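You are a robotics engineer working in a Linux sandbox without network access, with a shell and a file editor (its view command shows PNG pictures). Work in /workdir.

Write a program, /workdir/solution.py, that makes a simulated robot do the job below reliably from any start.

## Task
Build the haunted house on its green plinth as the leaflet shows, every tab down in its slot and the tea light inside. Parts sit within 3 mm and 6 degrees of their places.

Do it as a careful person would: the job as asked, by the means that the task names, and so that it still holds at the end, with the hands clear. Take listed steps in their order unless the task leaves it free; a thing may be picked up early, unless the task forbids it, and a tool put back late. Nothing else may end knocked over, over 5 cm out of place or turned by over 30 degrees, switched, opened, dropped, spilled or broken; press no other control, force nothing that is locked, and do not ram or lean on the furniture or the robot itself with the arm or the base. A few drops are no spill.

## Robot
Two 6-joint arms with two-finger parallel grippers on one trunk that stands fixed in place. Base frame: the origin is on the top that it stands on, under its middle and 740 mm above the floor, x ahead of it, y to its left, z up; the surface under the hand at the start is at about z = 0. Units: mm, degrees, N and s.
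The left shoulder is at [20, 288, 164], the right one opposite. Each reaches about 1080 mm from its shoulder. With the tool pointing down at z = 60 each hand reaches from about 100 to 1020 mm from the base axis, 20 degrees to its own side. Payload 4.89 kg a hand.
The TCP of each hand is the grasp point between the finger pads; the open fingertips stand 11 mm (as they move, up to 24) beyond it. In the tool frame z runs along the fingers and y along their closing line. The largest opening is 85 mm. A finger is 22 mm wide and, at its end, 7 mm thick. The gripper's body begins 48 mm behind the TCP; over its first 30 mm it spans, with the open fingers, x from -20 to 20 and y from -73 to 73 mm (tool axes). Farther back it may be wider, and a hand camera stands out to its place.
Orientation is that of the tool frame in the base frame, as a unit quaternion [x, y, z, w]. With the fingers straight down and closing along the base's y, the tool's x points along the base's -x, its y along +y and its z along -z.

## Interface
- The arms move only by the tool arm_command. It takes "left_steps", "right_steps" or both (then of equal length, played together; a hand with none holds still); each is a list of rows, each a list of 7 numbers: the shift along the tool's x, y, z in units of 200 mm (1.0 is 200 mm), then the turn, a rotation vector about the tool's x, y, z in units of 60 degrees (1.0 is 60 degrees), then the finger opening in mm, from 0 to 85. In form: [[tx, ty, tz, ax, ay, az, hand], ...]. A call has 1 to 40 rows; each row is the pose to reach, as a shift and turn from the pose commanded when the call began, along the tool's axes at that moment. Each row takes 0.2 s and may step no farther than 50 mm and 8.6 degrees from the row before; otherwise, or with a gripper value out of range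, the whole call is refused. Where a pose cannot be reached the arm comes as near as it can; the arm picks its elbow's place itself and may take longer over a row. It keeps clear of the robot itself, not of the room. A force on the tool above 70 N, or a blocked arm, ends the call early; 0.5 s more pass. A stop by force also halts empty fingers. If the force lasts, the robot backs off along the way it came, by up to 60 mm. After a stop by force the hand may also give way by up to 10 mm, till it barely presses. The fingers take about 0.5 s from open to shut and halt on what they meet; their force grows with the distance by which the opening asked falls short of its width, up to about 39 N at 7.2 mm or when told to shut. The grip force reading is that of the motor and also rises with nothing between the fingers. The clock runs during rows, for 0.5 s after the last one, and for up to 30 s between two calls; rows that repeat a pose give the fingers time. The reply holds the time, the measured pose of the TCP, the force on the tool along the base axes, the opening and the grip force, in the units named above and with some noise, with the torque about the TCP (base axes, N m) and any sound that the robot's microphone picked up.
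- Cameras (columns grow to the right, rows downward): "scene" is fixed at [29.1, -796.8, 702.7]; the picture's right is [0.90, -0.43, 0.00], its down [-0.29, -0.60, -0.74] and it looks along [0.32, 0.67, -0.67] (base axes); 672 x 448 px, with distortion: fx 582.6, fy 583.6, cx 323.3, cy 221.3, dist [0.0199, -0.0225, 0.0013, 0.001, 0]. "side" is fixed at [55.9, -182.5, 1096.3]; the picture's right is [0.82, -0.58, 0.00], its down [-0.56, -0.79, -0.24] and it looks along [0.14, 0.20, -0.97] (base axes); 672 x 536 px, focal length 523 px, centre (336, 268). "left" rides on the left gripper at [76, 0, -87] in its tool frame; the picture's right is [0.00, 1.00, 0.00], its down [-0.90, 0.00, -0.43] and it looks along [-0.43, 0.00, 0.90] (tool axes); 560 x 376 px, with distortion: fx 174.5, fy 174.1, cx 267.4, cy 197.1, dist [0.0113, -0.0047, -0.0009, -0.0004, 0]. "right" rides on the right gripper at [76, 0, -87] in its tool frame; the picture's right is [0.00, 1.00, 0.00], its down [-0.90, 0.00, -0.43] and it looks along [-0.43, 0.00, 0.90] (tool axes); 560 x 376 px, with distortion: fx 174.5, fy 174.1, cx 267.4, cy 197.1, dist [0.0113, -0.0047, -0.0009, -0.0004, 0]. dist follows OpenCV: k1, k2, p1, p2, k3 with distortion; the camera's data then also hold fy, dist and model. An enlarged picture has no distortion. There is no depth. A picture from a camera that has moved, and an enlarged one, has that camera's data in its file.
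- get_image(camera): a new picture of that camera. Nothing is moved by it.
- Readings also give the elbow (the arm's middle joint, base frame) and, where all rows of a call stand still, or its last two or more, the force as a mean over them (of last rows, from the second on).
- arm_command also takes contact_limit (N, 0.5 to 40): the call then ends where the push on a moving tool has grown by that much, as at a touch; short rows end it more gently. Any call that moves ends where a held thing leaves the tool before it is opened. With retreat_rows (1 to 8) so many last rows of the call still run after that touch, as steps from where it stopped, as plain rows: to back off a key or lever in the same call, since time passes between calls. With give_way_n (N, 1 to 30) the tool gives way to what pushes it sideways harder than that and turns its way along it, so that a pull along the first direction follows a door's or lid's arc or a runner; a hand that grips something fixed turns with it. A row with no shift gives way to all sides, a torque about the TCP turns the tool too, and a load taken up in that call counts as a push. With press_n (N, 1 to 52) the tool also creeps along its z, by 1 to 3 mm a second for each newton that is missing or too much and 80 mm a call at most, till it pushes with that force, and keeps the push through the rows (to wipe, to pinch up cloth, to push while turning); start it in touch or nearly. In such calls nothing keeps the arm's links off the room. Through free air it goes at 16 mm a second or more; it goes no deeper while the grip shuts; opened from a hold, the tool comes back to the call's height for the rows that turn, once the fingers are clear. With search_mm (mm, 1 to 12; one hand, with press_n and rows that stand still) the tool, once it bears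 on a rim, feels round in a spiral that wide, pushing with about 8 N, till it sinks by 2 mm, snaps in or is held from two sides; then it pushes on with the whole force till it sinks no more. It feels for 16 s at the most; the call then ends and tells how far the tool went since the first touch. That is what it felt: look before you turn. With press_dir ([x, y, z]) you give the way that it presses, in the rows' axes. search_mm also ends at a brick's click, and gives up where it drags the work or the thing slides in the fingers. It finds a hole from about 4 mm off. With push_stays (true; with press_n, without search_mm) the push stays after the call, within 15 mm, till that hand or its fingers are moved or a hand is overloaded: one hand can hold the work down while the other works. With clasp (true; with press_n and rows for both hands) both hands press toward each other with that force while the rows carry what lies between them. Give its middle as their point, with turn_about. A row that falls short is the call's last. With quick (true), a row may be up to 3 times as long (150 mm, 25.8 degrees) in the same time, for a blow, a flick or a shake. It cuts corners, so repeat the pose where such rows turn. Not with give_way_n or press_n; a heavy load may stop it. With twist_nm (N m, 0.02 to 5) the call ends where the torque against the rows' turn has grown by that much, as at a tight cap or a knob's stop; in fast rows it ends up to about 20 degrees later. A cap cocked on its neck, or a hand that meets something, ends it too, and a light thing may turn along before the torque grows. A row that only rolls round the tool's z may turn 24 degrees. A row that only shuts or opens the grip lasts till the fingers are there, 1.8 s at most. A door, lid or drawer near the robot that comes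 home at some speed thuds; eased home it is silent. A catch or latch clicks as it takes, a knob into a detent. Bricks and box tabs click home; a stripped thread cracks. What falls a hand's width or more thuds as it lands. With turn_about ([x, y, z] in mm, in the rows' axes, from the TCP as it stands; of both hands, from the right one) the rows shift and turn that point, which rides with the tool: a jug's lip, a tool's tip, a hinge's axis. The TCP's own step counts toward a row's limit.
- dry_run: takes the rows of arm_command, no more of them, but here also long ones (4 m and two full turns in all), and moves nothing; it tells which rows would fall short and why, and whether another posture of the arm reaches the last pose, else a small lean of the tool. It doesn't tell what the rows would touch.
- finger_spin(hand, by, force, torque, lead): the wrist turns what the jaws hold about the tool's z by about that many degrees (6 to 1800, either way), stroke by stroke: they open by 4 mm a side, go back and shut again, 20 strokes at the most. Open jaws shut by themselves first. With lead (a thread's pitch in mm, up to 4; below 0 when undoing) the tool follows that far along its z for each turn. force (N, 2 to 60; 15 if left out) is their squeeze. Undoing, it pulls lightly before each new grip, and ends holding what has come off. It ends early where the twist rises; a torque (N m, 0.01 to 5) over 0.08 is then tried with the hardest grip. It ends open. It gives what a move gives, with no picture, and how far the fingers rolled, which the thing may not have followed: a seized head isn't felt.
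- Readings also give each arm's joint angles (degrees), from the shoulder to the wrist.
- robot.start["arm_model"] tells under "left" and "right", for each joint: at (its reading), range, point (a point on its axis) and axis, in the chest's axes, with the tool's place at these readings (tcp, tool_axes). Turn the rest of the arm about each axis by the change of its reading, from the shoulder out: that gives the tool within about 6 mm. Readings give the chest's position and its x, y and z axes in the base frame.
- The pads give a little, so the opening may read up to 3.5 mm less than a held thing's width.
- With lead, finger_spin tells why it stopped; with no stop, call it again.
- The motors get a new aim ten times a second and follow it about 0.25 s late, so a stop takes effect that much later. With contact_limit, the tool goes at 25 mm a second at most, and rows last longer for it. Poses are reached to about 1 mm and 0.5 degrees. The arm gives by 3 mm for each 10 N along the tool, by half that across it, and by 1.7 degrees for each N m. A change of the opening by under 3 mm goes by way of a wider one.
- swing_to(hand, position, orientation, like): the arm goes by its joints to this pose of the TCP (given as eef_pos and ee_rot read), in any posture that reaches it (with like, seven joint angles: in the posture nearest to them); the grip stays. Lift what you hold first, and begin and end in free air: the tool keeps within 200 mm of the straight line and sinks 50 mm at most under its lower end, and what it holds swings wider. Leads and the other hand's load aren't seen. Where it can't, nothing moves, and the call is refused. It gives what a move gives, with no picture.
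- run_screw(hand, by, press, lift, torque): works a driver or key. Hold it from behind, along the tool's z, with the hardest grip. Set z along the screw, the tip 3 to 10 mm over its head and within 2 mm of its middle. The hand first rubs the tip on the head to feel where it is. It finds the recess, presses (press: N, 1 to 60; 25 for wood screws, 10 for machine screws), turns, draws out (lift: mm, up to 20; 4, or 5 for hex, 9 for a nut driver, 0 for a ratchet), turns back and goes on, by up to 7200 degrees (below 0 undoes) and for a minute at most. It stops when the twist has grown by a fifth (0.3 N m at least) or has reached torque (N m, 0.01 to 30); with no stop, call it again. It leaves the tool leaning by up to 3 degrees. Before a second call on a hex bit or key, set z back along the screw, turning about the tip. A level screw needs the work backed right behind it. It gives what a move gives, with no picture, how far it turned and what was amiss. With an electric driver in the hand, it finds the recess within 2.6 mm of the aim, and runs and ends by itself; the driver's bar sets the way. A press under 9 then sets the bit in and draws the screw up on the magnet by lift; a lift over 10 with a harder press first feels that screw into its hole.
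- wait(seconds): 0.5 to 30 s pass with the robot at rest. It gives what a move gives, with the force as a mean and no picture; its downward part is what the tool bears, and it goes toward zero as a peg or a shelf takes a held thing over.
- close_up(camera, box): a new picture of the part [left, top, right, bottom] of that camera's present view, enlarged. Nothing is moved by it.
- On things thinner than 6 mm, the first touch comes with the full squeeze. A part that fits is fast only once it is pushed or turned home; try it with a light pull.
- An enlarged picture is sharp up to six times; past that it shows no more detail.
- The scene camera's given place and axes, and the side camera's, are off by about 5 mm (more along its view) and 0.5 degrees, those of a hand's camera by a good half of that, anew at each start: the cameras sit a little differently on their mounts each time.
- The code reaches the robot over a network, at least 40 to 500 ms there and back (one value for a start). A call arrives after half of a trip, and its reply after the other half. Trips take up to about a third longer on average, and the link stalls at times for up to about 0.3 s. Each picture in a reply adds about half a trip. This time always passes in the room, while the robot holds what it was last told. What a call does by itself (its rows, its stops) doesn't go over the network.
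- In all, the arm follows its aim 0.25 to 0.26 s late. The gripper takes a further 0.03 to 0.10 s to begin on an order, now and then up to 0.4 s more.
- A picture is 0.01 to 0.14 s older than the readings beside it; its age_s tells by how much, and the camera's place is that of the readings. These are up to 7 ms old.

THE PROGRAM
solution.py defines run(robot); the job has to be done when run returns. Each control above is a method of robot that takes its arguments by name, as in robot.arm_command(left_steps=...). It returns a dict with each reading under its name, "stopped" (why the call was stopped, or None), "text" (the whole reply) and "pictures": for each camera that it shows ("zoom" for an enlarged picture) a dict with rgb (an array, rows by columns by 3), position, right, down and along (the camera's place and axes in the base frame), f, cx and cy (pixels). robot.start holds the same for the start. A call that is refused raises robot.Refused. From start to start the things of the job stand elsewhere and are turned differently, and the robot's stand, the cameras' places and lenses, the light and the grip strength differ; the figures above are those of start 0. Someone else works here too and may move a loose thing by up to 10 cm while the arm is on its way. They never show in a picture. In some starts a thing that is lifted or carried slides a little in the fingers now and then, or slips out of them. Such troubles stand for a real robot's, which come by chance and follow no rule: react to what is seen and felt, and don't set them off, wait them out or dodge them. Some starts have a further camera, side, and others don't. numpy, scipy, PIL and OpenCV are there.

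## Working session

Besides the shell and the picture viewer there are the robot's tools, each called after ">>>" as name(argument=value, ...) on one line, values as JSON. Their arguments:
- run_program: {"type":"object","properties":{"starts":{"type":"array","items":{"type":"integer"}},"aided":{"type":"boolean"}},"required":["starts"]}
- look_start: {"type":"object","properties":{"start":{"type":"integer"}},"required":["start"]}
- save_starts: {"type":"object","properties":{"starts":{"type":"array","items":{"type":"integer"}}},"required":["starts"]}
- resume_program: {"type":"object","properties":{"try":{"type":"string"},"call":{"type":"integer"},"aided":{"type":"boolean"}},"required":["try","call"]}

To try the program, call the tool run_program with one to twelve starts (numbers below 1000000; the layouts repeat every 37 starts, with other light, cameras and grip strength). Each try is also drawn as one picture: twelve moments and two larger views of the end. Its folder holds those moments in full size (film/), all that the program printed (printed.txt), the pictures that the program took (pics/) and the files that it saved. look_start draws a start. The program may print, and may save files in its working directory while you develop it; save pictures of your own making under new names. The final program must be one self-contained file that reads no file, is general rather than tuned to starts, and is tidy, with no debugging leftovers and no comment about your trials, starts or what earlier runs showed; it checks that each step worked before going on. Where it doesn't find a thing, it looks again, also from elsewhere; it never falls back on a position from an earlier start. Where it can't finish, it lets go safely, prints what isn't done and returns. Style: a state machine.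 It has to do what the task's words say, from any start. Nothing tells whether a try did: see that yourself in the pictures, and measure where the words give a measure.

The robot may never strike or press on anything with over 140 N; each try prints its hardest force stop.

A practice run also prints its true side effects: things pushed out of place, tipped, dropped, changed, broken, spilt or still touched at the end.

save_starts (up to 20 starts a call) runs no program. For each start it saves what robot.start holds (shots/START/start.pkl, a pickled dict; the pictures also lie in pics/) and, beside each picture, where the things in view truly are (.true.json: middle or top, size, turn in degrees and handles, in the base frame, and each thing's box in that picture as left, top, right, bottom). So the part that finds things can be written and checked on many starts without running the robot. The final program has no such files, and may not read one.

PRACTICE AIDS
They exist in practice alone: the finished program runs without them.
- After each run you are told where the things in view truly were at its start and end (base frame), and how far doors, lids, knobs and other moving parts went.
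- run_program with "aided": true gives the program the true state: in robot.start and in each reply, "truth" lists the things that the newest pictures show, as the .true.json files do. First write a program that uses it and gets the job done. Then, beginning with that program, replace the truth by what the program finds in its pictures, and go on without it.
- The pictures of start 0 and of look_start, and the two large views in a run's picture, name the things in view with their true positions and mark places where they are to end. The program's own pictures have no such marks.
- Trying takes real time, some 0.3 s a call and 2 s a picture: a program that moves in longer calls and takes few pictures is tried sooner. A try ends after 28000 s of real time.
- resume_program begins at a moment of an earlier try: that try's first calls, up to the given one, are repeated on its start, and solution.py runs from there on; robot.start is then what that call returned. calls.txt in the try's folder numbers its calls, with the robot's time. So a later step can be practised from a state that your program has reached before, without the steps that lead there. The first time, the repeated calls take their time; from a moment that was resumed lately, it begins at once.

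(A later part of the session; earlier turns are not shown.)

>>> run_program(starts=[1,6])

```text
start 1: the program ran to its end; ended at 861 s after 334 calls; force stops 0; side effects: none; picture: runs/017_start1/film.png
truly, at the start (base frame, mm): house plinth middle [325.0, 10.0, 15.0], turned -2.0 degrees; back gable middle [296.0, 394.0, 67.0], turned -85.0 degrees; side wall middle [223.0, 387.0, 44.0], turned -85.0 degrees; door gable middle [308.0, 274.0, 67.0], turned -85.0 degrees; bare tree middle [308.0, -316.0, 54.0], turned -91.0 degrees; ghost figure middle [306.0, -399.0, 41.0], turned -91.0 degrees; gravestone middle [232.0, -400.0, 32.0], turned -91.0 degrees; picket fence middle [234.0, -318.0, 27.0], turned -91.0 degrees; side wall middle [234.0, 267.0, 44.0], turned -85.0 degrees; battery tea light middle [156.0, 117.0, 18.0], turned 177.0 degrees; house roof middle [307.0, -196.0, 48.0], turned 166.0 degrees; purple t-shirt middle [482.0, -405.0, 36.0], its own corners (two of the hem, then the upper outer ends) [[482.0, -325.0, 2.0], [493.0, -398.0, 2.0], [390.0, -452.0, 1.0], [565.0, -350.0, 1.0]], the middle of its top edge [469.0, -487.0, 5.0], 19% lying open; haunted house leaflet middle [601.0, -35.0, 133.0], turned -96.0 degrees; figure holder middle [272.0, -281.0, 8.0], turned -91.0 degrees; orange t-shirt middle [478.0, 425.0, 36.0], its own corners (two of the hem, then the upper outer ends) [[478.0, 345.0, 2.0], [467.0, 418.0, 2.0], [570.0, 472.0, 1.0], [395.0, 370.0, 1.0]], the middle of its top edge [491.0, 507.0, 5.0], 20% lying open; wall holder middle [269.0, 290.0, 8.0], turned -85.0 degrees
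truly, at the end (base frame, mm): house plinth middle [326.0, 10.0, 15.0], turned -2.0 degrees; back gable middle [305.0, 72.0, 75.0], turned -2.0 degrees; side wall middle [222.0, 386.0, 44.0], turned -85.0 degrees; door gable middle [340.0, 590.0, 3.0], turned -1.0 degrees; bare tree middle [308.0, -316.0, 54.0], turned -91.0 degrees; ghost figure middle [306.0, -399.0, 41.0], turned -91.0 degrees; gravestone middle [232.0, -400.0, 32.0], turned -91.0 degrees; picket fence middle [234.0, -318.0, 27.0], turned -91.0 degrees; side wall middle [234.0, 267.0, 44.0], turned -85.0 degrees; battery tea light middle [303.0, 35.0, 42.0], turned 176.0 degrees; house roof middle [307.0, -196.0, 48.0], turned 166.0 degrees; haunted house leaflet middle [601.0, -35.0, 133.0], turned -96.0 degrees; wall holder middle [269.0, 290.0, 8.0], turned -85.0 degrees; figure holder middle [272.0, -281.0, 8.0], turned -91.0 degrees; purple t-shirt middle [482.0, -405.0, 36.0], its own corners (two of the hem, then the upper outer ends) [[482.0, -325.0, 2.0], [493.0, -398.0, 2.0], [390.0, -452.0, 1.0], [565.0, -350.0, 1.0]], the middle of its top edge [469.0, -487.0, 5.0], 19% lying open; orange t-shirt middle [478.0, 425.0, 36.0], its own corners (two of the hem, then the upper outer ends) [[478.0, 345.0, 2.0], [467.0, 418.0, 2.0], [570.0, 472.0, 1.0], [395.0, 370.0, 1.0]], the middle of its top edge [491.0, 507.0, 5.0], 20% lying open
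setbacks: ['carry tea light: it slipped out of the fingers', 'carry back gable: it slipped out of the fingers', 'seat back gable: it does not go down into its seat', 'seat back gable: it does not go down into its seat', 'seat back gable: it does not go down into its seat']

start 6: the program ran to its end; ended at 698 s after 220 calls; force stops 0; side effects: hs light is still touched; picture: runs/017_start6/film.png
truly, at the start (base frame, mm): house plinth middle [366.0, 33.0, 15.0], turned -12.0 degrees; back gable middle [310.0, 400.0, 67.0], turned -90.0 degrees; side wall middle [236.0, 400.0, 44.0], turned -90.0 degrees; door gable middle [310.0, 280.0, 67.0], turned -90.0 degrees; bare tree middle [310.0, -315.0, 54.0], turned -90.0 degrees; ghost figure middle [310.0, -398.0, 41.0], turned -90.0 degrees; gravestone middle [236.0, -400.0, 32.0], turned -90.0 degrees; picket fence middle [236.0, -318.0, 27.0], turned -90.0 degrees; side wall middle [236.0, 280.0, 44.0], turned -90.0 degrees; battery tea light middle [184.0, 383.0, 18.0], turned -139.0 degrees; house roof middle [179.0, -169.0, 48.0], turned 117.0 degrees; purple t-shirt middle [482.0, -405.0, 36.0], its own corners (two of the hem, then the upper outer ends) [[482.0, -325.0, 2.0], [493.0, -398.0, 2.0], [390.0, -452.0, 1.0], [565.0, -350.0, 1.0]], the middle of its top edge [469.0, -487.0, 5.0], 19% lying open; haunted house leaflet middle [626.0, -17.0, 133.0], turned -89.0 degrees; orange t-shirt middle [478.0, 425.0, 36.0], its own corners (two of the hem, then the upper outer ends) [[478.0, 345.0, 2.0], [467.0, 418.0, 2.0], [570.0, 472.0, 1.0], [395.0, 370.0, 1.0]], the middle of its top edge [491.0, 507.0, 5.0], 20% lying open; figure holder middle [273.0, -280.0, 8.0], turned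 -90.0 degrees; wall holder middle [273.0, 300.0, 8.0], turned -90.0 degrees
truly, at the end (base frame, mm): house plinth middle [366.0, 33.0, 15.0], turned -12.0 degrees; back gable middle [310.0, 400.0, 67.0], turned -90.0 degrees; side wall middle [236.0, 400.0, 44.0], turned -90.0 degrees; door gable middle [310.0, 280.0, 67.0], turned -90.0 degrees; bare tree middle [310.0, -315.0, 54.0], turned -90.0 degrees; ghost figure middle [310.0, -398.0, 41.0], turned -90.0 degrees; gravestone middle [236.0, -400.0, 32.0], turned -90.0 degrees; picket fence middle [236.0, -318.0, 27.0], turned -90.0 degrees; side wall middle [236.0, 280.0, 44.0], turned -90.0 degrees; battery tea light middle [135.0, 330.0, 22.0], turned -166.0 degrees; house roof middle [179.0, -169.0, 48.0], turned 117.0 degrees; wall holder middle [273.0, 300.0, 8.0], turned -90.0 degrees; orange t-shirt middle [478.0, 425.0, 36.0], its own corners (two of the hem, then the upper outer ends) [[478.0, 345.0, 2.0], [467.0, 418.0, 2.0], [570.0, 472.0, 1.0], [395.0, 370.0, 1.0]], the middle of its top edge [491.0, 507.0, 5.0], 20% lying open; figure holder middle [273.0, -280.0, 8.0], turned -90.0 degrees; haunted house leaflet middle [626.0, -17.0, 133.0], turned -89.0 degrees
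DEV ABORT ['pick tea light: the fingers did not get hold of it', 'pick tea light: the fingers did not get hold of it', 'carry tea light: it slipped out of the fingers', 'pick tea light: it did not come free', 'carry tea light: the hand did not get to its seat', 'carry tea light: the hand did not get to its seat']
setbacks: ['pick tea light: the fingers did not get hold of it', 'pick tea light: the fingers did not get hold of it', 'carry tea light: it slipped out of the fingers', 'pick tea light: it did not come free', 'carry tea light: the hand did not get to its seat', 'carry tea light: the hand did not get to its seat']
```

```bash
cd /workdir; ls; ls src dev runs | head -80; wc -l src/*.py; cat runs/017_start1/printed.txt | tail -30
```

```text
dev
pics
runs
shots
solution.py
src
start0
dev:
base.py
bench.py
build.py
e1.py
e10.py
e11.py
e2.py
e3.py
e4.py
e5.py
e6.py
e7.py
e8.py
e9.py
fake.py
hook.py
lib.py
mos.py
show.py
sub.py
util.py

runs:
003_start0
004_start0
005_start0
006_start3
007_start3
008_start3
009_start3
010_start3
010_start5
011_start3
012_start0
012_start13
012_start19
012_start23
012_start25
012_start8
013_start13
014_start0
015_start0
015_start1
015_start2
015_start4
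016_start4
017_start1
017_start6

src:
p1_geometry.py
p2_kit.py
p3_vision.py
p4_model.py
p5_hand.py
p6_scene.py
p7_grasp.py
p8_finder.py
p9_build.py
  221 src/p1_geometry.py
   86 src/p2_kit.py
  301 src/p3_vision.py
  128 src/p4_model.py
  113 src/p5_hand.py
  185 src/p6_scene.py
  220 src/p7_grasp.py
  152 src/p8_finder.py
  293 src/p9_build.py
 1699 total
setbacks: ['carry tea light: it slipped out of the fingers', 'carry back gable: it slipped out of the fingers', 'seat back gable: it does not go down into its seat', 'seat back gable: it does not go down into its seat', 'seat back gable: it does not go down into its seat']
```

```bash
cd /workdir; cat src/p1_geometry.py src/p2_kit.py
```

```text
"""Builds the haunted house on its plinth, in the order of the leaflet.

The hand cameras find the kit by matching its shapes and calibrate themselves on the plinth. Each part is then
taken through a state machine: locate, plan, pick, inspect in the hand, place, check.

Poses are 4 x 4 matrices in the base frame; lengths are in mm and angles in degrees.
"""
import copy
import functools
import itertools
from collections import Counter
from contextlib import suppress
from dataclasses import dataclass, field, replace
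from enum import Enum, auto

import cv2
import numpy as np
from scipy.ndimage import gaussian_filter1d
from scipy.optimize import least_squares
from scipy.spatial.distance import cdist
from scipy.spatial.transform import Rotation


# ----------------------------------------------------------------------------------------------------------------------
# Geometry
# ----------------------------------------------------------------------------------------------------------------------

def shift(x=0.0, y=0.0, z=0.0):
    pose = np.eye(4)
    pose[:3, 3] = x, y, z
    return pose


def turn(x=0.0, y=0.0, z=0.0):
    """The rotation with this rotation vector."""
    pose = np.eye(4)
    pose[:3, :3] = Rotation.from_rotvec([x, y, z], degrees=True).as_matrix()
    return pose


def twist(six):
    return shift(*six[:3]) @ turn(*six[3:])


def untwist(pose):
    return np.r_[pose[:3, 3], Rotation.from_matrix(pose[:3, :3]).as_rotvec(degrees=True)]


def inverse(pose):
    return np.linalg.inv(pose)


def apply(pose, points):
    return np.asarray(points, float) @ pose[:3, :3].T + pose[:3, 3]


def length(vectors):
    return np.linalg.norm(vectors, axis=-1)


def unit(vectors):
    return vectors / np.maximum(length(vectors), 1e-9)[..., None]


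def dot(a, b):
    return (a * b).sum(-1)


def yaw_of(pose):
    return np.degrees(np.arctan2(pose[1, 0], pose[0, 0]))


def tilt_of(pose):
    """The angle between a pose's z axis and the upright."""
    return np.degrees(np.arccos(np.clip(pose[2, 2], -1, 1)))


def at_height(pose, z):
    return shift(z=z - pose[2, 3]) @ pose


def segment_distance(points, a, b):
    along = np.clip(dot(points - a, b - a) / np.maximum(dot(b - a, b - a), 1e-9), 0, 1)
    return length(points - a - along[..., None] * (b - a))


def rectangle(width, height, x=0.0, z=0.0):
    return np.array([(-1, -1), (1, -1), (1, 1), (-1, 1)]) * (width / 2, height / 2) + (x, z)


def arc(radius, start=0, end=345, count=24, x=0.0, z=0.0):
    angles = np.radians(np.linspace(start, end, count))
    return [(x + radius * np.cos(a), z + radius * np.sin(a)) for a in angles]


def mirrored(right_half):
    """A whole outline, from its right half listed upward."""
    return list(right_half) + [(-x, z) for x, z in reversed(right_half) if abs(x) > 1e-6]


LEVEL = turn(x=-90)  # lays a prism's outline into the x-y plane


class Prism:
    """An anticlockwise outline in the x-z plane of a frame, extruded evenly along y, with dark marks on its faces."""

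    MARGIN = 30.0

    def __init__(self, outline, depth, colour=None, frame=np.eye(4), marks=()):
        self.outline = np.array(outline, float)
        self.marks = [np.array(mark, float)[::-1] for mark in marks]
        self.half, self.colour, self.frame = depth / 2, colour, frame
        low, high = self.outline.min(0), self.outline.max(0)
        self.low, self.high = np.array([low[0], -self.half, low[1]]), np.array([high[0], self.half, high[1]])
        self.origin, self.cell = low - self.MARGIN, max(1.0, (high - low).max() / 200)
        axes = [np.arange(a, b + self.MARGIN, self.cell) for a, b in zip(self.origin, high)]
        grid = np.stack(np.meshgrid(*axes, indexing="ij"), -1)
        nearest, inside = np.full(grid.shape[:2], np.inf), np.zeros(grid.shape[:2], bool)
        for a, b in zip(self.outline, np.roll(self.outline, -1, 0)):
            nearest = np.minimum(nearest, segment_distance(grid, a, b))
            if a[1] != b[1]:
                crossing = a[0] + (grid[..., 1] - a[1]) * (b[0] - a[0]) / (b[1] - a[1])
                inside ^= ((a[1] > grid[..., 1]) != (b[1] > grid[..., 1])) & (grid[..., 0] < crossing)
        self.field = np.where(inside, -nearest, nearest)

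    def moved(self, pose):
        prism = copy.copy(self)
        prism.frame = pose @ self.frame
        return prism

    def outline_distance(self, points):
        cells = (points[..., ::2] - self.origin) / self.cell
        kept = np.clip(cells, 0, np.array(self.field.shape) - 1.001)
        i, j = kept[..., 0].astype(int), kept[..., 1].astype(int)
        s, t = kept[..., 0] - i, kept[..., 1] - j
        near = self.field[i, j] * (1 - t) + self.field[i, j + 1] * t
        far = self.field[i + 1, j] * (1 - t) + self.field[i + 1, j + 1] * t
        return np.maximum(near * (1 - s) + far * s, np.where(length(cells - kept) > 0,
                          length(np.maximum(np.maximum(self.low - points, points - self.high), 0)[..., ::2]), -np.inf))

    def distance(self, points):
        """Signed distance of points in the prism's own frame."""
        flat, deep = self.outline_distance(points), np.abs(points[..., 1]) - self.half
        return np.hypot(np.maximum(flat, 0), np.maximum(deep, 0)) + np.minimum(np.maximum(flat, deep), 0)

    def hides(self, eye, points):
        """Which points, in the prism's own frame, it hides from the eye."""
        rays = eye - points
        rays[np.abs(rays) < 1e-6] = 1e-6
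        a, b = (self.low + 0.3 - points) / rays, (self.high - 0.3 - points) / rays
        enter, leave = np.maximum(np.minimum(a, b).max(1), 0), np.minimum(np.maximum(a, b).min(1), 1)
        hidden = enter < leave
        steps = np.linspace(enter[hidden], leave[hidden], 24).T
        probes = points[hidden, None] + steps[..., None] * rays[hidden, None]
        hidden[hidden] = self.outline_distance(probes).min(1) < -0.4
        return hidden

    def edges(self):
        """Rows of point, tangent and the normals of the two faces that meet there, in the frame of the shape."""
        rows, y = [], np.array([0.0, 1.0, 0.0])
        spacing = np.clip(length(self.high - self.low) / 45, 1.5, 4.0)
        for ring in [self.outline, *self.marks]:
            corners = np.insert(ring, 1, 0.0, axis=1)
            spans = np.roll(corners, -1, 0) - corners
            normals = np.cross(y, unit(spans))
            for corner, span, normal, before in zip(corners, spans, normals, np.roll(normals, 1, 0)):
                count = max(1, round(length(span) / spacing))
                for side, k in itertools.product((-1, 1), range(count)):
                    rows.append([corner + span * (k + 0.5) / count + side * self.half * y, unit(span), side * y, normal])
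                if ring is self.outline and np.cross(normal, before)[1] > 1e-3:
                    count = max(1, round(2 * self.half / spacing))
                    rows += [[corner + self.half * (2 * (k + 0.5) / count - 1) * y, y, before, normal]
                             for k in range(count)]
        rows = np.array(rows) @ self.frame[:3, :3].T
        rows[:, 0] += self.frame[:3, 3]
        return rows


class Shape:
    """A solid made of prisms."""

    def __init__(self, *prisms):
        self.prisms = prisms
        edges = [prism.edges() for prism in prisms]
        self.edges = np.concatenate(edges)
        self.colours = np.concatenate([[prism.colour] * len(rows) for prism, rows in zip(prisms, edges)])
        self.points = self.edges[:, 0]
        self.centre = (self.points.min(0) + self.points.max(0)) / 2
        self.radius = length(self.points - self.centre).max()

    def moved(self, pose):
        return Shape(*(prism.moved(pose) for prism in self.prisms))

    def distance(self, points):
        return np.min([prism.distance(apply(inverse(prism.frame), points)) for prism in self.prisms], 0)

    def hides(self, eye, points):
        frames = [inverse(prism.frame) for prism in self.prisms]
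        return np.any([prism.hides(apply(f, eye), apply(f, points)) for prism, f in zip(self.prisms, frames)], 0)


@dataclass(eq=False)
class Body:
    """A shape at a pose."""
    shape: Shape
    pose: np.ndarray = None

    @property
    def centre(self):
        return apply(self.pose, self.shape.centre)

    @property
    def points(self):
        return apply(self.pose, self.shape.points)

    def distance(self, points):
        return self.shape.distance(apply(inverse(self.pose), points))

    def hides(self, eye, points):
        back = inverse(self.pose)
        return self.shape.hides(apply(back, eye), apply(back, points))


# ----------------------------------------------------------------------------------------------------------------------
# The kit. A panel's frame lies in the middle of its shoulder line: x across it, y through it and z up.
# ----------------------------------------------------------------------------------------------------------------------

THICKNESS, TAB_DEPTH, SLOT_PLAY = 5.0, 13.0, 0.5
PLINTH_TOP, HOLDER_TOP, RING_HEIGHT = 24.0, 16.0, 5.0


@dataclass(eq=False)
class Kind:
    """A kind of part, and its place in the frame of the plinth's top."""
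    name: str
    shape: Shape
    seat: np.ndarray
    holds: list  # prisms whose two flat faces the fingers can squeeze
    tab: float = 0.0  # half the length of its tab
    symmetry: int = 2  # in how many turns about its z axis it is the same

    def variants(self, pose):
        return np.array([pose @ turn(z=360 * k / self.symmetry) for k in range(self.symmetry)])

    def rests(self):
        """Ways in which the part may have come to lie: on the table, or flat on a holder or the plinth."""
        turns = [turn(x=angle) for angle in (0, 40, 70, 90, 110, 145)] + [turn(x=45) @ turn(y=90), turn(y=135)]
        flat = turn(x=90 * bool(self.tab))
        for pose, height in [*((pose, 2.0) for pose in turns), (flat, HOLDER_TOP), (flat, PLINTH_TOP)]:
            points = apply(pose, self.shape.points)
            yield shift(*-points[:, :2].mean(0), height - points[:, 2].min()) @ pose


def panel(name, colour, tab, outline, seat, edges=(), marks=()):
    """A flat part with a tab. Edges lists width, lower and upper end of the stretches where its sides are parallel."""
    foot = [(-tab, 0), (-tab, 1.5 - TAB_DEPTH), (1.5 - tab, -TAB_DEPTH), (tab - 1.5, -TAB_DEPTH),
            (tab, 1.5 - TAB_DEPTH), (tab, 0)]
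    face = Prism(foot + list(outline), THICKNESS, colour, marks=marks)
    sides = [Prism(rectangle(THICKNESS, high - low, 0, (low + high) / 2), width, frame=turn(z=90))
             for width, low, high in [(2 * tab, 1.5 - TAB_DEPTH, 0), *edges]]
    return Kind(name, Shape(face), seat, [face, *sides], tab)


GABLE_OUTLINE = mirrored([(45, 0), (45, 70), (0, 115)])
WALL_OUTLINE = mirrored([(34, 0), (34, 68)])
TREE_OUTLINE = mirrored([(23.5, 0), (7.4, 19.5), (6.4, 38), (20.3, 50.5), (28, 73.5), (25, 74.7), (16.7, 54), (5.6, 46),
                         (4.2, 68), (14.7, 85), (12, 87), (3.6, 76), (2.8, 88)])
GHOST_OUTLINE = mirrored([(19, 0), (16.5, 28), (25.6, 35.7), (26, 40.2), (22.3, 42.7), (15.7, 39.2)]
                         + [(14.9 * x, 46 + 17 * z) for x, z in arc(1, 0, 90, 6)])
GHOST_FACE = [np.multiply(arc(1, 0, 324, 10), size) + middle
              for size, middle in (((3, 4.5), (-6, 48)), ((3, 4.5), (6, 48)), ((3.5, 5), (0, 33)))]
CROSS = mirrored([(2, 12), (2, 26), (8, 26), (8, 30), (2, 30), (2, 36)])
STONE_OUTLINE = mirrored([(17, 0)] + arc(17, 0, 90, 7, z=28))
FENCE_OUTLINE = [(33, 0), (33, 7)] + [(x + dx, z) for x in (26, 13, 0, -13, -26)
                                      for dx, z in ((4, 7), (4, 28), (0, 35), (-4, 28), (-4, 7))] + [(-33, 7), (-33, 0)]
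CREST = Prism(mirrored([(40, 4), (40, 25), (30, 18.5), (20, 25), (10, 18.5), (0, 25)]), THICKNESS, "orange", turn(z=90))
SLOPE = Prism(rectangle(78, 104, 39), 4.4, frame=turn(y=45) @ shift(z=2.2) @ LEVEL)

TEA_LIGHT = Kind("tea light", Shape(Prism(arc(18.5), 17, "white", shift(z=8.5) @ LEVEL),
                                    Prism(arc(3.3, 0, 315, 8), 10, None, shift(z=26) @ LEVEL)),
                 shift(-22, 24), [Prism(rectangle(6, 17, 0, 8.5), 37)], symmetry=12)
BACK_GABLE = panel("back gable", "purple", 18, GABLE_OUTLINE, shift(-22, 61.5))
LEFT_WALL = panel("left side wall", "purple", 22, WALL_OUTLINE, shift(-64.5, 24) @ turn(z=90), [(68, 0, 68)])
RIGHT_WALL = panel("right side wall", "purple", 22, WALL_OUTLINE, shift(20.5, 24) @ turn(z=90), [(68, 0, 68)])
DOOR_GABLE = panel("door gable", "purple", 28, GABLE_OUTLINE, shift(-22, -13.5))
ROOF = Kind("roof", Shape(Prism(mirrored([(0, 0), (55.5, -55.5), (61.5, -55.5), (0, 6.2)]), 104, "dark"), CREST),
            shift(-22, 24, 115), [CREST, SLOPE])
GHOST = panel("ghost", "white", 14, GHOST_OUTLINE, shift(68, -12), [(37, 0, 12)], GHOST_FACE)
TREE = panel("tree", "dark", 16, TREE_OUTLINE, shift(73, 45))
FENCE = panel("fence", "orange", 25, FENCE_OUTLINE, shift(-58, -60), [(60, 8, 28), (66, 0, 7)])
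GRAVESTONE = panel("gravestone", "grey", 11.5, STONE_OUTLINE, shift(35, -60), [(34, 0, 29)], [CROSS])
STEPS = [TEA_LIGHT, BACK_GABLE, LEFT_WALL, RIGHT_WALL, DOOR_GABLE, ROOF, GHOST, TREE, FENCE, GRAVESTONE]


def slot(kind):
    corners = np.c_[rectangle(2 * kind.tab + SLOT_PLAY, THICKNESS + SLOT_PLAY), np.zeros(4)]
    return apply(kind.seat, corners)[:, :2]


PLINTH = Shape(
    Prism(rectangle(210, 160), PLINTH_TOP, "green", shift(z=-PLINTH_TOP / 2) @ LEVEL,
          [slot(kind) for kind in STEPS if kind.tab]),
    Prism(arc(23), RING_HEIGHT, None, TEA_LIGHT.seat @ shift(z=RING_HEIGHT / 2) @ LEVEL))
HOLDER = Shape(Prism(rectangle(300, 120), HOLDER_TOP, None, shift(z=-HOLDER_TOP / 2) @ LEVEL))
HOLDER_SEATS = [
    {BACK_GABLE: shift(-100, 37), DOOR_GABLE: shift(20, 37), LEFT_WALL: shift(20, -37), RIGHT_WALL: shift(-100, -37)},
    {TREE: shift(35, 37), GHOST: shift(118, 37), FENCE: shift(38, -37), GRAVESTONE: shift(120, -37)}]
```

```bash
cd /workdir; cat src/p3_vision.py src/p4_model.py
```

```text
# ----------------------------------------------------------------------------------------------------------------------
# Vision
# ----------------------------------------------------------------------------------------------------------------------

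CELL = 4.0
TABLE_X, TABLE_Y = np.arange(40, 580, CELL), np.arange(-680, 680, CELL)


def step_up(value, at, width):
    return 0.5 + 0.5 * np.tanh((value - at) / width)


def sample(image, pixels):
    pixels = pixels.astype(np.float32)
    return cv2.remap(image, pixels[..., 0], pixels[..., 1], cv2.INTER_LINEAR, borderMode=cv2.BORDER_REPLICATE)


def behind(spheres, eye, points):
    """Which points are hidden from the eye by spheres, given as rows of centre and radius."""
    rays, centres = points - eye, spheres[:, :3] - eye
    along = unit(rays) @ centres.T
    hidden = (along > 0) & (along < length(rays)[:, None])
    hidden &= dot(centres, centres) - along ** 2 < (spheres[:, 3] + 1) ** 2
    return hidden[:, length(centres) > 35].any(1)


@dataclass(eq=False)
class Camera:
    """What is known of a hand camera: its pose on the tool, and the colour in which it shows the table's wood."""
    mount: np.ndarray
    wood: np.ndarray = field(default_factory=lambda: np.array([185.0, 140.0, 95.0]))


class Picture:
    """An enlarged picture, with the tool's pose and the robot's spheres at the time when it was taken."""

    def __init__(self, data, camera, tool, spheres):
        self.rgb = np.asarray(data["rgb"], np.float32)
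        self.focal, self.centre = data["f"], np.array([data["cx"], data["cy"]]) - 0.5
        self.size = np.array(self.rgb.shape[1::-1])
        self.camera, self.tool, self.spheres = camera, tool, spheres
        self._layers = {}

    @property
    def pose(self):
        return self.tool @ self.camera.mount

    def project(self, points, pose=None):
        local = apply(inverse(self.pose if pose is None else pose), points)
        return self.centre + self.focal * local[..., :2] / np.maximum(local[..., 2:], 1.0)

    def shows(self, points, border=3):
        """Which points lie within the picture and not behind the robot."""
        pixels = self.project(points)
        shown = ((pixels > border) & (pixels < self.size - 1 - border)).all(-1)
        shown[shown] = ~behind(self.spheres, self.pose[:3, 3], points[shown])
        return shown

    def mask(self, bodies):
        """An image that is 0 where the bodies may show, and 1 elsewhere."""
        mask = np.ones(self.rgb.shape[:2], np.float32)
        for body in bodies:
            if self.shows(body.points).any():
                cv2.fillConvexPoly(mask, cv2.convexHull(self.project(body.points).astype(np.int32)), 0.0)
        return cv2.erode(mask, np.ones((5, 5)))

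    def likeness(self, colour):
        """How well each pixel fits a colour, from 0 to 1."""
        balanced = cv2.GaussianBlur(self.rgb, (0, 0), 0.7) * (np.array([185, 140, 95]) / self.camera.wood)
        r, g, b = np.log(balanced + 6).transpose(2, 0, 1)
        neutral = step_up(b - r, -0.42, 0.08) * step_up(g - b, -0.2, 0.06) * step_up(r - g, -0.1, 0.05)
        return {"green": lambda: step_up(g - np.maximum(r, b), 0.1, 0.06),
                "purple": lambda: step_up(b - g, 0.22, 0.08) * step_up(r - g, 0.05, 0.06),
                "orange": lambda: step_up(r - g, 0.55, 0.07) * step_up(g - b, 0.2, 0.1),
                "dark": lambda: np.maximum(step_up(-np.maximum(r, b), -3.75, 0.15), neutral * step_up(-g, -4.65, 0.12)),
                "grey": lambda: neutral * step_up(g, 3.9, 0.15),
                "white": lambda: neutral * step_up(g, 4.5, 0.15),
                None: lambda: np.ones_like(g)}[colour]()

    def layer(self, colour, blur):
        """Three channels of tone and one of likeness to a colour, blurred."""
        key = colour, round(blur, 1)
        if key not in self._layers:
            if blur:
                self._layers[key] = cv2.GaussianBlur(self.layer(colour, 0), (0, 0), blur)
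            else:
                self._layers[key] = np.dstack([np.sqrt(self.rgb / 255), self.likeness(colour)]).astype(np.float32)
        return self._layers[key]


class Sight:
    """The edges of a body that a picture shows, and how they move in it when the body moves in its own frame."""

    def __init__(self, picture, body, others):
        self.picture, eye, axes = picture, picture.pose[:3, 3], body.pose[:3, :3]
        points = body.points
        tangents, first, second = (body.shape.edges[:, k] @ axes.T for k in (1, 2, 3))
        faces = np.c_[dot(first, eye - points), dot(second, eye - points)] > 0
        seen = faces.any(1) & picture.shows(points) & (np.abs(dot(tangents, unit(eye - points))) < 0.995)
        seen &= ~faces.all(1) | (dot(first, second) < 0.9)
        for other in [body, *others]:
            if seen.any() and segment_distance(other.centre, eye, body.centre) < other.shape.radius + body.shape.radius:
                seen[seen] = ~other.hides(eye, points[seen])
        self.local, self.colours = body.shape.points[seen], body.shape.colours[seen]
        self.outline = ~faces[seen].all(1)
        self.scale = picture.focal / max(apply(inverse(picture.pose), body.centre)[2], 30.0)
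        points = points[seen]
        self.pixels = picture.project(points)

        def motion(direction):
            return (picture.project(points + 0.01 * direction) - self.pixels) / 0.01

        self.tangents = unit(motion(tangents[seen]))
        normals = self.tangents[:, ::-1] * (1, -1)
        outward = motion(second[seen] + first[seen] * self.outline[:, None])
        self.normals = normals * np.where(dot(normals, outward) < 0, -1, 1)[:, None]
        turns = [np.radians(np.cross(axis, points - body.pose[:3, 3])) for axis in axes.T]
        self.jacobian = np.stack([motion(direction) for direction in [*axes.T, *turns]])

    def _read(self, pixels, blur):
        """The layers at pixels whose last but one axis runs over the edge points."""
        values = np.zeros(pixels.shape[:-1] + (4,), np.float32)
        for colour in set(self.colours):
            chosen = self.colours == colour
            values[:, chosen] = sample(self.picture.layer(colour, blur), pixels[:, chosen])
        return values

    def agreement(self, moves, blur_mm):
        """For each small move of the body, how much contrast and right colour its edges would lie on."""
        blur = 2 ** (round(2 * np.log2(np.clip(blur_mm * self.scale, 0.7, 16))) / 2)
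        pixels = self.pixels + np.tensordot(moves, self.jacobian, 1)
        inner, outer = (self._read(pixels + side * (blur + 0.5) * self.normals, blur) for side in (-1, 1))
        contrast = np.tanh(length((inner - outer)[..., :3]) / 0.15)
        return (contrast * (0.3 + 0.7 * inner[..., 3]) + self.outline * (inner - outer)[..., 3]).sum(1)

    def measure(self, reach_mm):
        """For each edge point, how far along its normal the picture's edge lies (pixels), and how sure that is."""
        reach = max(reach_mm * self.scale, 1.5)
        steps = np.arange(-reach - 4, reach + 4, 0.25)
        lines = self.pixels + steps[:, None, None] * self.normals
        profiles = np.mean([self._read(lines + aside * self.tangents, 0) for aside in (-1.5, 0, 1.5)], 0)
        slope = length(gaussian_filter1d(profiles[..., :3], 3.0, axis=0, order=1)) * 4
        peaks = (slope > np.roll(slope, 1, 0)) & (slope >= np.roll(slope, -1, 0)) & (np.abs(steps) < reach)[:, None]
        strength = peaks * np.tanh(slope / 0.06) * (0.4 + 0.6 * np.roll(profiles[..., 3], 10, 0))
        best = np.clip((strength * np.exp(-(steps[:, None] / reach) ** 2)).argmax(0), 1, len(steps) - 2)
        index = np.arange(len(best))
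        before, peak, after = (slope[best + k, index] for k in (-1, 0, 1))
        offsets = steps[best] + 0.125 * np.clip((before - after) / (before - 2 * peak + after - 1e-9), -1, 1)
        return offsets, strength[best, index]


@dataclass
class Match:
    """A fitted pose. Support is the share of its visible outline that the pictures confirm, count the number of
    points on that outline, and sharpness how exactly all its visible edges lie on those of the pictures."""
    pose: np.ndarray
    support: float = 0.0
    count: int = 0
    sharpness: float = 0.0

    def __bool__(self):
        return bool(self.support > 0.55 and self.count >= 12)


def sights_of(shape, pose, pictures, others):
    sights = [Sight(picture, Body(shape, pose), others) for picture in pictures]
    return [sight for sight in sights if len(sight.pixels) > 3]


def judge(shape, pose, pictures, others=()):
    """How well the pictures agree with a shape at a pose."""
    found, exact = [[0.0]], [[0.0]]
    for sight in sights_of(shape, pose, pictures, others):
        offsets, strengths = sight.measure(0.8)
        found.append(np.minimum(2 * strengths, 1)[sight.outline])
        exact.append(np.minimum(2 * strengths, 1) * np.exp(-offsets ** 2 / (0.5 + (0.35 * sight.scale) ** 2)))
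    found = np.concatenate(found)
    return Match(pose, found.mean(), len(found) - 1, np.concatenate(exact).mean())


def roam(shape, guess, pictures, spread, others, random):
    """A rough fit, by drawing poses ever closer round the best ones so far, in ever sharper pictures."""
    pose, doubt = guess, np.diag(spread ** 2)
    blur = max(spread[:3].max(), np.radians(spread[3:].max()) * shape.radius / 2) / 2
    while blur > 0.3 and (sights := sights_of(shape, pose, pictures, others)):
        count = sum(len(sight.pixels) for sight in sights)
        moved, mean = untwist(inverse(guess) @ pose), np.zeros(6)
        for _ in range(4):
            moves = random.multivariate_normal(mean, doubt, 300)
            score = sum(sight.agreement(moves, blur) for sight in sights) / count
            best = moves[np.argsort(0.004 * (((moves + moved) / spread) ** 2).sum(1) - score)[:30]]
            mean, doubt = best.mean(0), 0.25 * doubt + 0.75 * np.cov(best.T)
        pose, blur, doubt = pose @ twist(mean), blur / 2, 2 * doubt + np.diag((spread / 12) ** 2)
    return pose


def polish(shape, guess, pose, pictures, spread, others):
    """Takes a nearly right pose to where its edges lie best on those of the pictures."""
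    for reach in (1.5, 1.0, 0.7):
        sights = sights_of(shape, pose, pictures, others)
        if not sights:
            break
        rows = np.concatenate([dot(sight.jacobian, sight.normals).T for sight in sights])
        offsets, weights = np.concatenate([sight.measure(reach) for sight in sights], 1)
        moved, move = untwist(inverse(guess) @ pose), np.zeros(6)
        for width in (3.0, 1.5, 0.7, 0.5, 0.5):
            weighted = rows.T * weights ** 2 / (1 + ((offsets - rows @ move) / width) ** 2)
            move = np.linalg.solve(weighted @ rows + np.diag(spread ** -2.0), weighted @ offsets - moved / spread ** 2)
        pose = pose @ twist(move)
    return judge(shape, pose, pictures, others)


def fit(shape, guess, pictures, spread, others=(), reaches=(0.35, 0.7, 1.0, 1.0)):
    """Fits a shape's edges to pictures. Spread is the guess's doubt along and about the shape's own axes."""
    spread, random = np.maximum(spread, 1e-3), np.random.default_rng(0)
    rough = [guess, *(roam(shape, guess, pictures, reach * spread, others, random) for reach in reaches)]
    matches = [polish(shape, guess, pose, pictures, spread, others) for pose in rough]
    return max(matches, key=lambda m: m.sharpness - 0.003 * ((untwist(inverse(guess) @ m.pose) / spread) ** 2).sum())


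def calibrate(plinth, pictures, cameras):
    """Corrects the plinth's pose and the cameras' mounts from all pictures together; says whether that worked."""
    spread = np.r_[8, 8, 4, 0.3, 0.3, 3, np.tile([3, 3, 3, 0.4, 0.4, 0.4], len(cameras))]
    seen = []
    for picture in pictures:
        match = fit(PLINTH, plinth.pose, [picture], np.array([6, 6, 5, 0.5, 0.5, 2]))
        if match:
            sight = Sight(picture, Body(PLINTH, match.pose), ())
            offsets, weights = sight.measure(0.8)
            weights /= (1 + (offsets / 0.5) ** 2) * np.sqrt(len(weights) / 20)
            seen.append((sight, sight.pixels + offsets[:, None] * sight.normals, weights))
    if any(sum(sight.picture.camera is camera for sight, _, _ in seen) < 3 for camera in cameras):
        return False

    def unpack(values):
        mounts = {camera: CAMERA_MOUNT @ twist(six) for camera, six in zip(cameras, values[6:].reshape(-1, 6))}
        return plinth.pose @ twist(values[:6]), mounts

    def residuals(values):
        pose, mounts = unpack(values)
        errors = [values / spread]
        for sight, pixels, weights in seen:
            picture = sight.picture
            projected = picture.project(apply(pose, sight.local), picture.tool @ mounts[picture.camera])
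            errors.append(weights * dot(projected - pixels, sight.normals))
        return np.concatenate(errors)

    plinth.pose, mounts = unpack(least_squares(residuals, 0 * spread, x_scale=spread).x)
    for camera in cameras:
        camera.mount = mounts[camera]
    return True


class ColourMap:
    """How much of each colour a set of pictures shows over the table, level by level, apart from known bodies."""

    LEVEL_HEIGHT, BORDER = 6.0, 60

    def __init__(self, pictures, known):
        self.pictures, self._levels = pictures, {}
        self.masks = [picture.mask(known) for picture in pictures]

    def level(self, colour, level):
        if (colour, level) not in self._levels:
            grid = np.stack(np.meshgrid(TABLE_X, TABLE_Y, self.LEVEL_HEIGHT * (level + 0.5), indexing="ij"), -1)[:, :, 0]
            total, count = 0.0, 0.2
            for picture, mask in zip(self.pictures, self.masks):
                pixels = picture.project(grid)
                shown = np.kron(picture.shows(grid[::2, ::2]), np.ones((2, 2)))[:len(grid)] * sample(mask, pixels)
                total, count = total + shown * sample(picture.layer(colour, 1.5), pixels)[..., 3], count + shown
            self._levels[colour, level] = np.pad(total / count, self.BORDER).astype(np.float32)
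        return self._levels[colour, level]

    def search(self, shape, rest, count):
        """Scores and poses of the best places for a shape that lies as at rest, but shifted and turned on the table."""
        random, probes = np.random.default_rng(0), []
        coloured = [prism for prism in shape.prisms if prism.colour]
        for prism in coloured:
            inside = apply(prism.frame, random.uniform(prism.low, prism.high, (600, 3)))
            inside = apply(rest, inside[shape.distance(inside) < 0])
            around = apply(prism.frame, random.uniform(prism.low - 16, prism.high + 16, (600, 3)))
            around = apply(rest, around[(shape.distance(around) > 7) & (shape.distance(around) < 16)])
            for points, sign in ((inside, 1), (around, -1)):
                points = points[points[:, 2] > 0][:120 // len(coloured) + 20]
                probes += [(prism.colour, point, sign / len(points) / len(coloured)) for point in points]
        yaws = np.arange(0, 360, np.clip(np.degrees(7 / shape.radius), 3, 20))
        scores = np.zeros((len(yaws), len(TABLE_X), len(TABLE_Y)), np.float32)
        for score, yaw in zip(scores, yaws):
            cells = np.rint(apply(turn(z=yaw), [point for _, point, _ in probes]) / CELL).astype(int) + self.BORDER
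            for (colour, point, weight), (i, j, _) in zip(probes, cells):
                level = self.level(colour, int(point[2] // self.LEVEL_HEIGHT))
                score += weight * level[i:i + len(TABLE_X), j:j + len(TABLE_Y)]
        places = []
        for _ in range(count):
            k, i, j = np.unravel_index(scores.argmax(), scores.shape)
            places.append((float(scores[k, i, j]), shift(TABLE_X[i], TABLE_Y[j]) @ turn(z=yaws[k]) @ rest))
            alike = np.abs((yaws - yaws[k] + 180) % 360 - 180) < (25 if shape.radius > 30 else 181)
            scores[alike, max(i - 6, 0):i + 7, max(j - 6, 0):j + 7] = -1
        return places


# ----------------------------------------------------------------------------------------------------------------------
# The robot's own shape and kinematics
# ----------------------------------------------------------------------------------------------------------------------

UP = np.array([0.0, 0.0, 1.0])
DOWN = turn(y=180)  # the tool with its fingers straight down, closing along y
CAMERA_MOUNT = shift(76, 0, -87) @ turn(y=-25.48) @ turn(z=90)
UPPER_ARM, FOREARM, WRIST_LINK, WRIST_TO_TCP = 425.0, 392.0, 100.0, 242.0
SHOULDER_OFFSET, FOREARM_OFFSET, WRIST_OFFSET = 138.0, 7.0, 134.0
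POLE = [(np.array([0.0, 0.0, 0.0]), np.array([0.0, 0.0, 90.0]), 55.0),
        (np.array([0.0, 0.0, 100.0]), np.array([-230.0, 0.0, 900.0]), 35.0)]


def fingertip(opening):
    """How far the fingertips stand beyond the TCP."""
    return np.sqrt(57.5 ** 2 - (opening / 2 - 5.7) ** 2) - 33.0


def gripper_spheres(opening):
    """Rows of centre and radius, in the tool frame, that cover fingers, gripper, camera and the last link."""
    tip, inner = fingertip(opening), opening / 2
    knuckle, coupler = np.array([inner + 24, tip - 53]), np.array([55 + 0.11 * opening, -68 - 0.26 * opening])
    finger = [(x, inner + 3.6, tip - 3.6, 3.6) for x in (-7.5, 0, 7.5)]
    finger += [(x, inner + 6.5, tip - back, 6.8) for x in (-4.5, 4.5) for back in (11, 22, 33)]
    finger += [(x, inner + 8, tip - 47, 9) for x in (-10, 10)]
    finger += [(x, *(knuckle + t * (coupler - knuckle)), 10) for x in (-7, 7) for t in np.linspace(0, 1, 4)]
    finger += [(0, 22, -80, 22), (-44, 6, -96, 16), (-44, 6, -114, 16)]
    trunk = [(0, 0, -64, 20), (80, 0, -100, 21), (55, 0, -117, 11)]
    trunk += [(0, 0, -back, 40) for back in (122, 150, 180, 210, 242, 268)]
    return np.array(finger + [(x, -y, z, r) for x, y, z, r in finger] + trunk, float)


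def tool_pose(position, yaw=0.0, lean=(0.0, 0.0)):
    """The tool pointing down, turned by yaw and then leant by a level rotation vector."""
    return shift(*position) @ turn(*lean) @ turn(z=yaw) @ DOWN


def yaw_and_lean(pose):
    back = -pose[:3, 2]
    lean = unit(np.cross(UP, back)) * np.degrees(np.arccos(np.clip(back[2], -1, 1)))
    return yaw_of(turn(*-lean) @ pose @ DOWN), lean[:2]


def line(start, end, step=25.0, extra_turn=0.0):
    """Poses on the straight way from start to end, the end included; the yaw goes the short way plus extra_turn."""
    (yaw0, lean0), (yaw1, lean1) = yaw_and_lean(start), yaw_and_lean(end)
    change = (yaw1 - yaw0 + 180) % 360 - 180 + extra_turn
    count = int(max(length(end[:3, 3] - start[:3, 3]) / step, (abs(change) + length(lean1 - lean0)) * 6 / step)) + 1
    t = np.arange(1, count + 1)[:, None] / count
    leans = Rotation.from_rotvec(np.c_[lean0 + t * (lean1 - lean0), 0 * t], degrees=True)
    poses = np.tile(np.eye(4), (count, 1, 1))
    poses[:, :3, :3] = (leans * Rotation.from_rotvec(UP * (yaw0 + t * change), degrees=True)).as_matrix() @ DOWN[:3, :3]
    poses[:, :3, 3] = start[:3, 3] + t * (end[:3, 3] - start[:3, 3])
    return poses


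class Posture:
    """Where an arm's links are for each of a series of tool poses, elbow up. Side is 1 on the left, -1 on the right."""

    def __init__(self, side, poses, opening, load=None):
        self.poses = poses = np.reshape(poses, (-1, 4, 4))
        base = np.array([60.0, 420.0 * side, 164.0])
        along = poses[:, :3, 2]
        wrist = poses[:, :3, 3] - WRIST_TO_TCP * along
        reach = np.maximum(length((wrist - base)[:, :2]), WRIST_OFFSET)
        heading = np.arctan2(wrist[:, 1] - base[1], wrist[:, 0] - base[0]) + side * np.arcsin(WRIST_OFFSET / reach)
        ahead = np.stack([np.cos(heading), np.sin(heading), 0 * heading], -1)
        left = np.cross(UP, ahead)
        inward, link = -side * left, unit(np.cross(along, left))
        first_wrist = wrist - WRIST_LINK * link
        out, up = dot(first_wrist - base, ahead), first_wrist[:, 2] - base[2]
        span = np.hypot(out, up)
        rise = np.arctan2(up, out) + np.arccos(np.clip(
            (UPPER_ARM ** 2 + span ** 2 - FOREARM ** 2) / (2 * UPPER_ARM * span), -1, 1))
        elbow = base + UPPER_ARM * (np.cos(rise)[:, None] * ahead + np.sin(rise)[:, None] * UP)
        bend = np.degrees(np.arccos(np.clip(
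            (span ** 2 - UPPER_ARM ** 2 - FOREARM ** 2) / (2 * UPPER_ARM * FOREARM), -1, 1)))
        forearm_end = first_wrist - (WRIST_OFFSET - FOREARM_OFFSET) * inward
        forearm = unit(forearm_end - elbow - FOREARM_OFFSET * inward)
        pitch = (np.degrees(np.arctan2(dot(np.cross(link, forearm), left), dot(link, forearm))) + 180) % 360 - 90
        swing = np.degrees(np.arccos(np.clip(dot(along, inward), -1, 1)))
        self.roll = np.degrees(np.arctan2(dot(poses[:, :3, 1], link), -dot(poses[:, :3, 0], link)))
        self.joint_room = np.min([
            reach - WRIST_OFFSET - 15, 125 - np.abs(np.degrees(heading)), 165 - np.degrees(rise), bend - 15, 158 - bend,
            pitch + 55, 260 - pitch, swing - 20, 160 - swing, 170 - np.abs(self.roll)], 0)

        base = np.broadcast_to(base, wrist.shape)
        shoulder = base + SHOULDER_OFFSET * inward
        self.trunk = [(base - 164 * UP, base + 20 * UP, 60.0), (base, shoulder + 10 * inward, 63.0),
                      (shoulder, elbow + SHOULDER_OFFSET * inward, 52.0)]
        self.limbs = [(elbow + (SHOULDER_OFFSET + 10) * inward, elbow + FOREARM_OFFSET * inward, 60.0),
                      (elbow + FOREARM_OFFSET * inward, forearm_end, 42.0),
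                      (forearm_end - 15 * inward, first_wrist, 42.0), (first_wrist - 20 * link, wrist, 42.0)]
        cargo = np.insert(load.points[::4], 3, 2.0, axis=1) if load else np.zeros((0, 4))
        spheres = np.concatenate([cargo, gripper_spheres(opening)])
        self.hand = np.einsum("nij,sj->nsi", poses[:, :3, :3], spheres[:, :3]) + poses[:, None, :3, 3]
        self.hand_radii = spheres[:, 3]
        links = self.trunk + self.limbs
        counts = [3, 4, 10, 4, 11, 5, 4]
        self.arm = np.concatenate([np.linspace(a, b, n, axis=1) for (a, b, _), n in zip(links, counts)], 1)
        self.arm_radii = np.repeat([radius for _, _, radius in links], counts)
        self.spheres = np.concatenate([self.hand, self.arm], 1)
        self.radii = np.r_[self.hand_radii, self.arm_radii]
        self.moving = np.r_[np.ones(len(spheres), bool), np.arange(sum(counts)) >= counts[0]]
        self.balls = np.c_[self.spheres[0], self.radii][len(cargo):]

    @staticmethod
    def _gap(centres, radii, capsules):
        gaps = [segment_distance(centres, a[..., None, :], b[..., None, :]) - radii - r for a, b, r in capsules]
        return np.min(gaps, (0, 2))

    def own_room(self):
        """For each pose, what is left of the joints' ranges and of the gaps to the arm's own links and the pole."""
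        front = self.hand_radii < 30
        return np.min([3 * self.joint_room,
                       self._gap(self.hand, self.hand_radii, self.trunk) - 22,
                       self._gap(self.hand[:, front], self.hand_radii[front], self.limbs[:2]) - 22,
                       self._gap(self.spheres, self.radii, POLE) - 15], 0)

    def gap_to(self, other):
        """For each pose, the gap to another arm that stands in a single posture."""
        links = self._gap(self.spheres, self.radii, other.trunk + other.limbs)
        near = length(self.spheres - other.hand[0].mean(0)) < 400
        gaps = np.full(near.shape, 100.0)
        gaps[near] = (length(self.spheres[near][:, None] - other.hand[0]) - other.hand_radii).min(1)
        return np.minimum(links, (gaps - np.where(near, self.radii, 0)).min(1))
```

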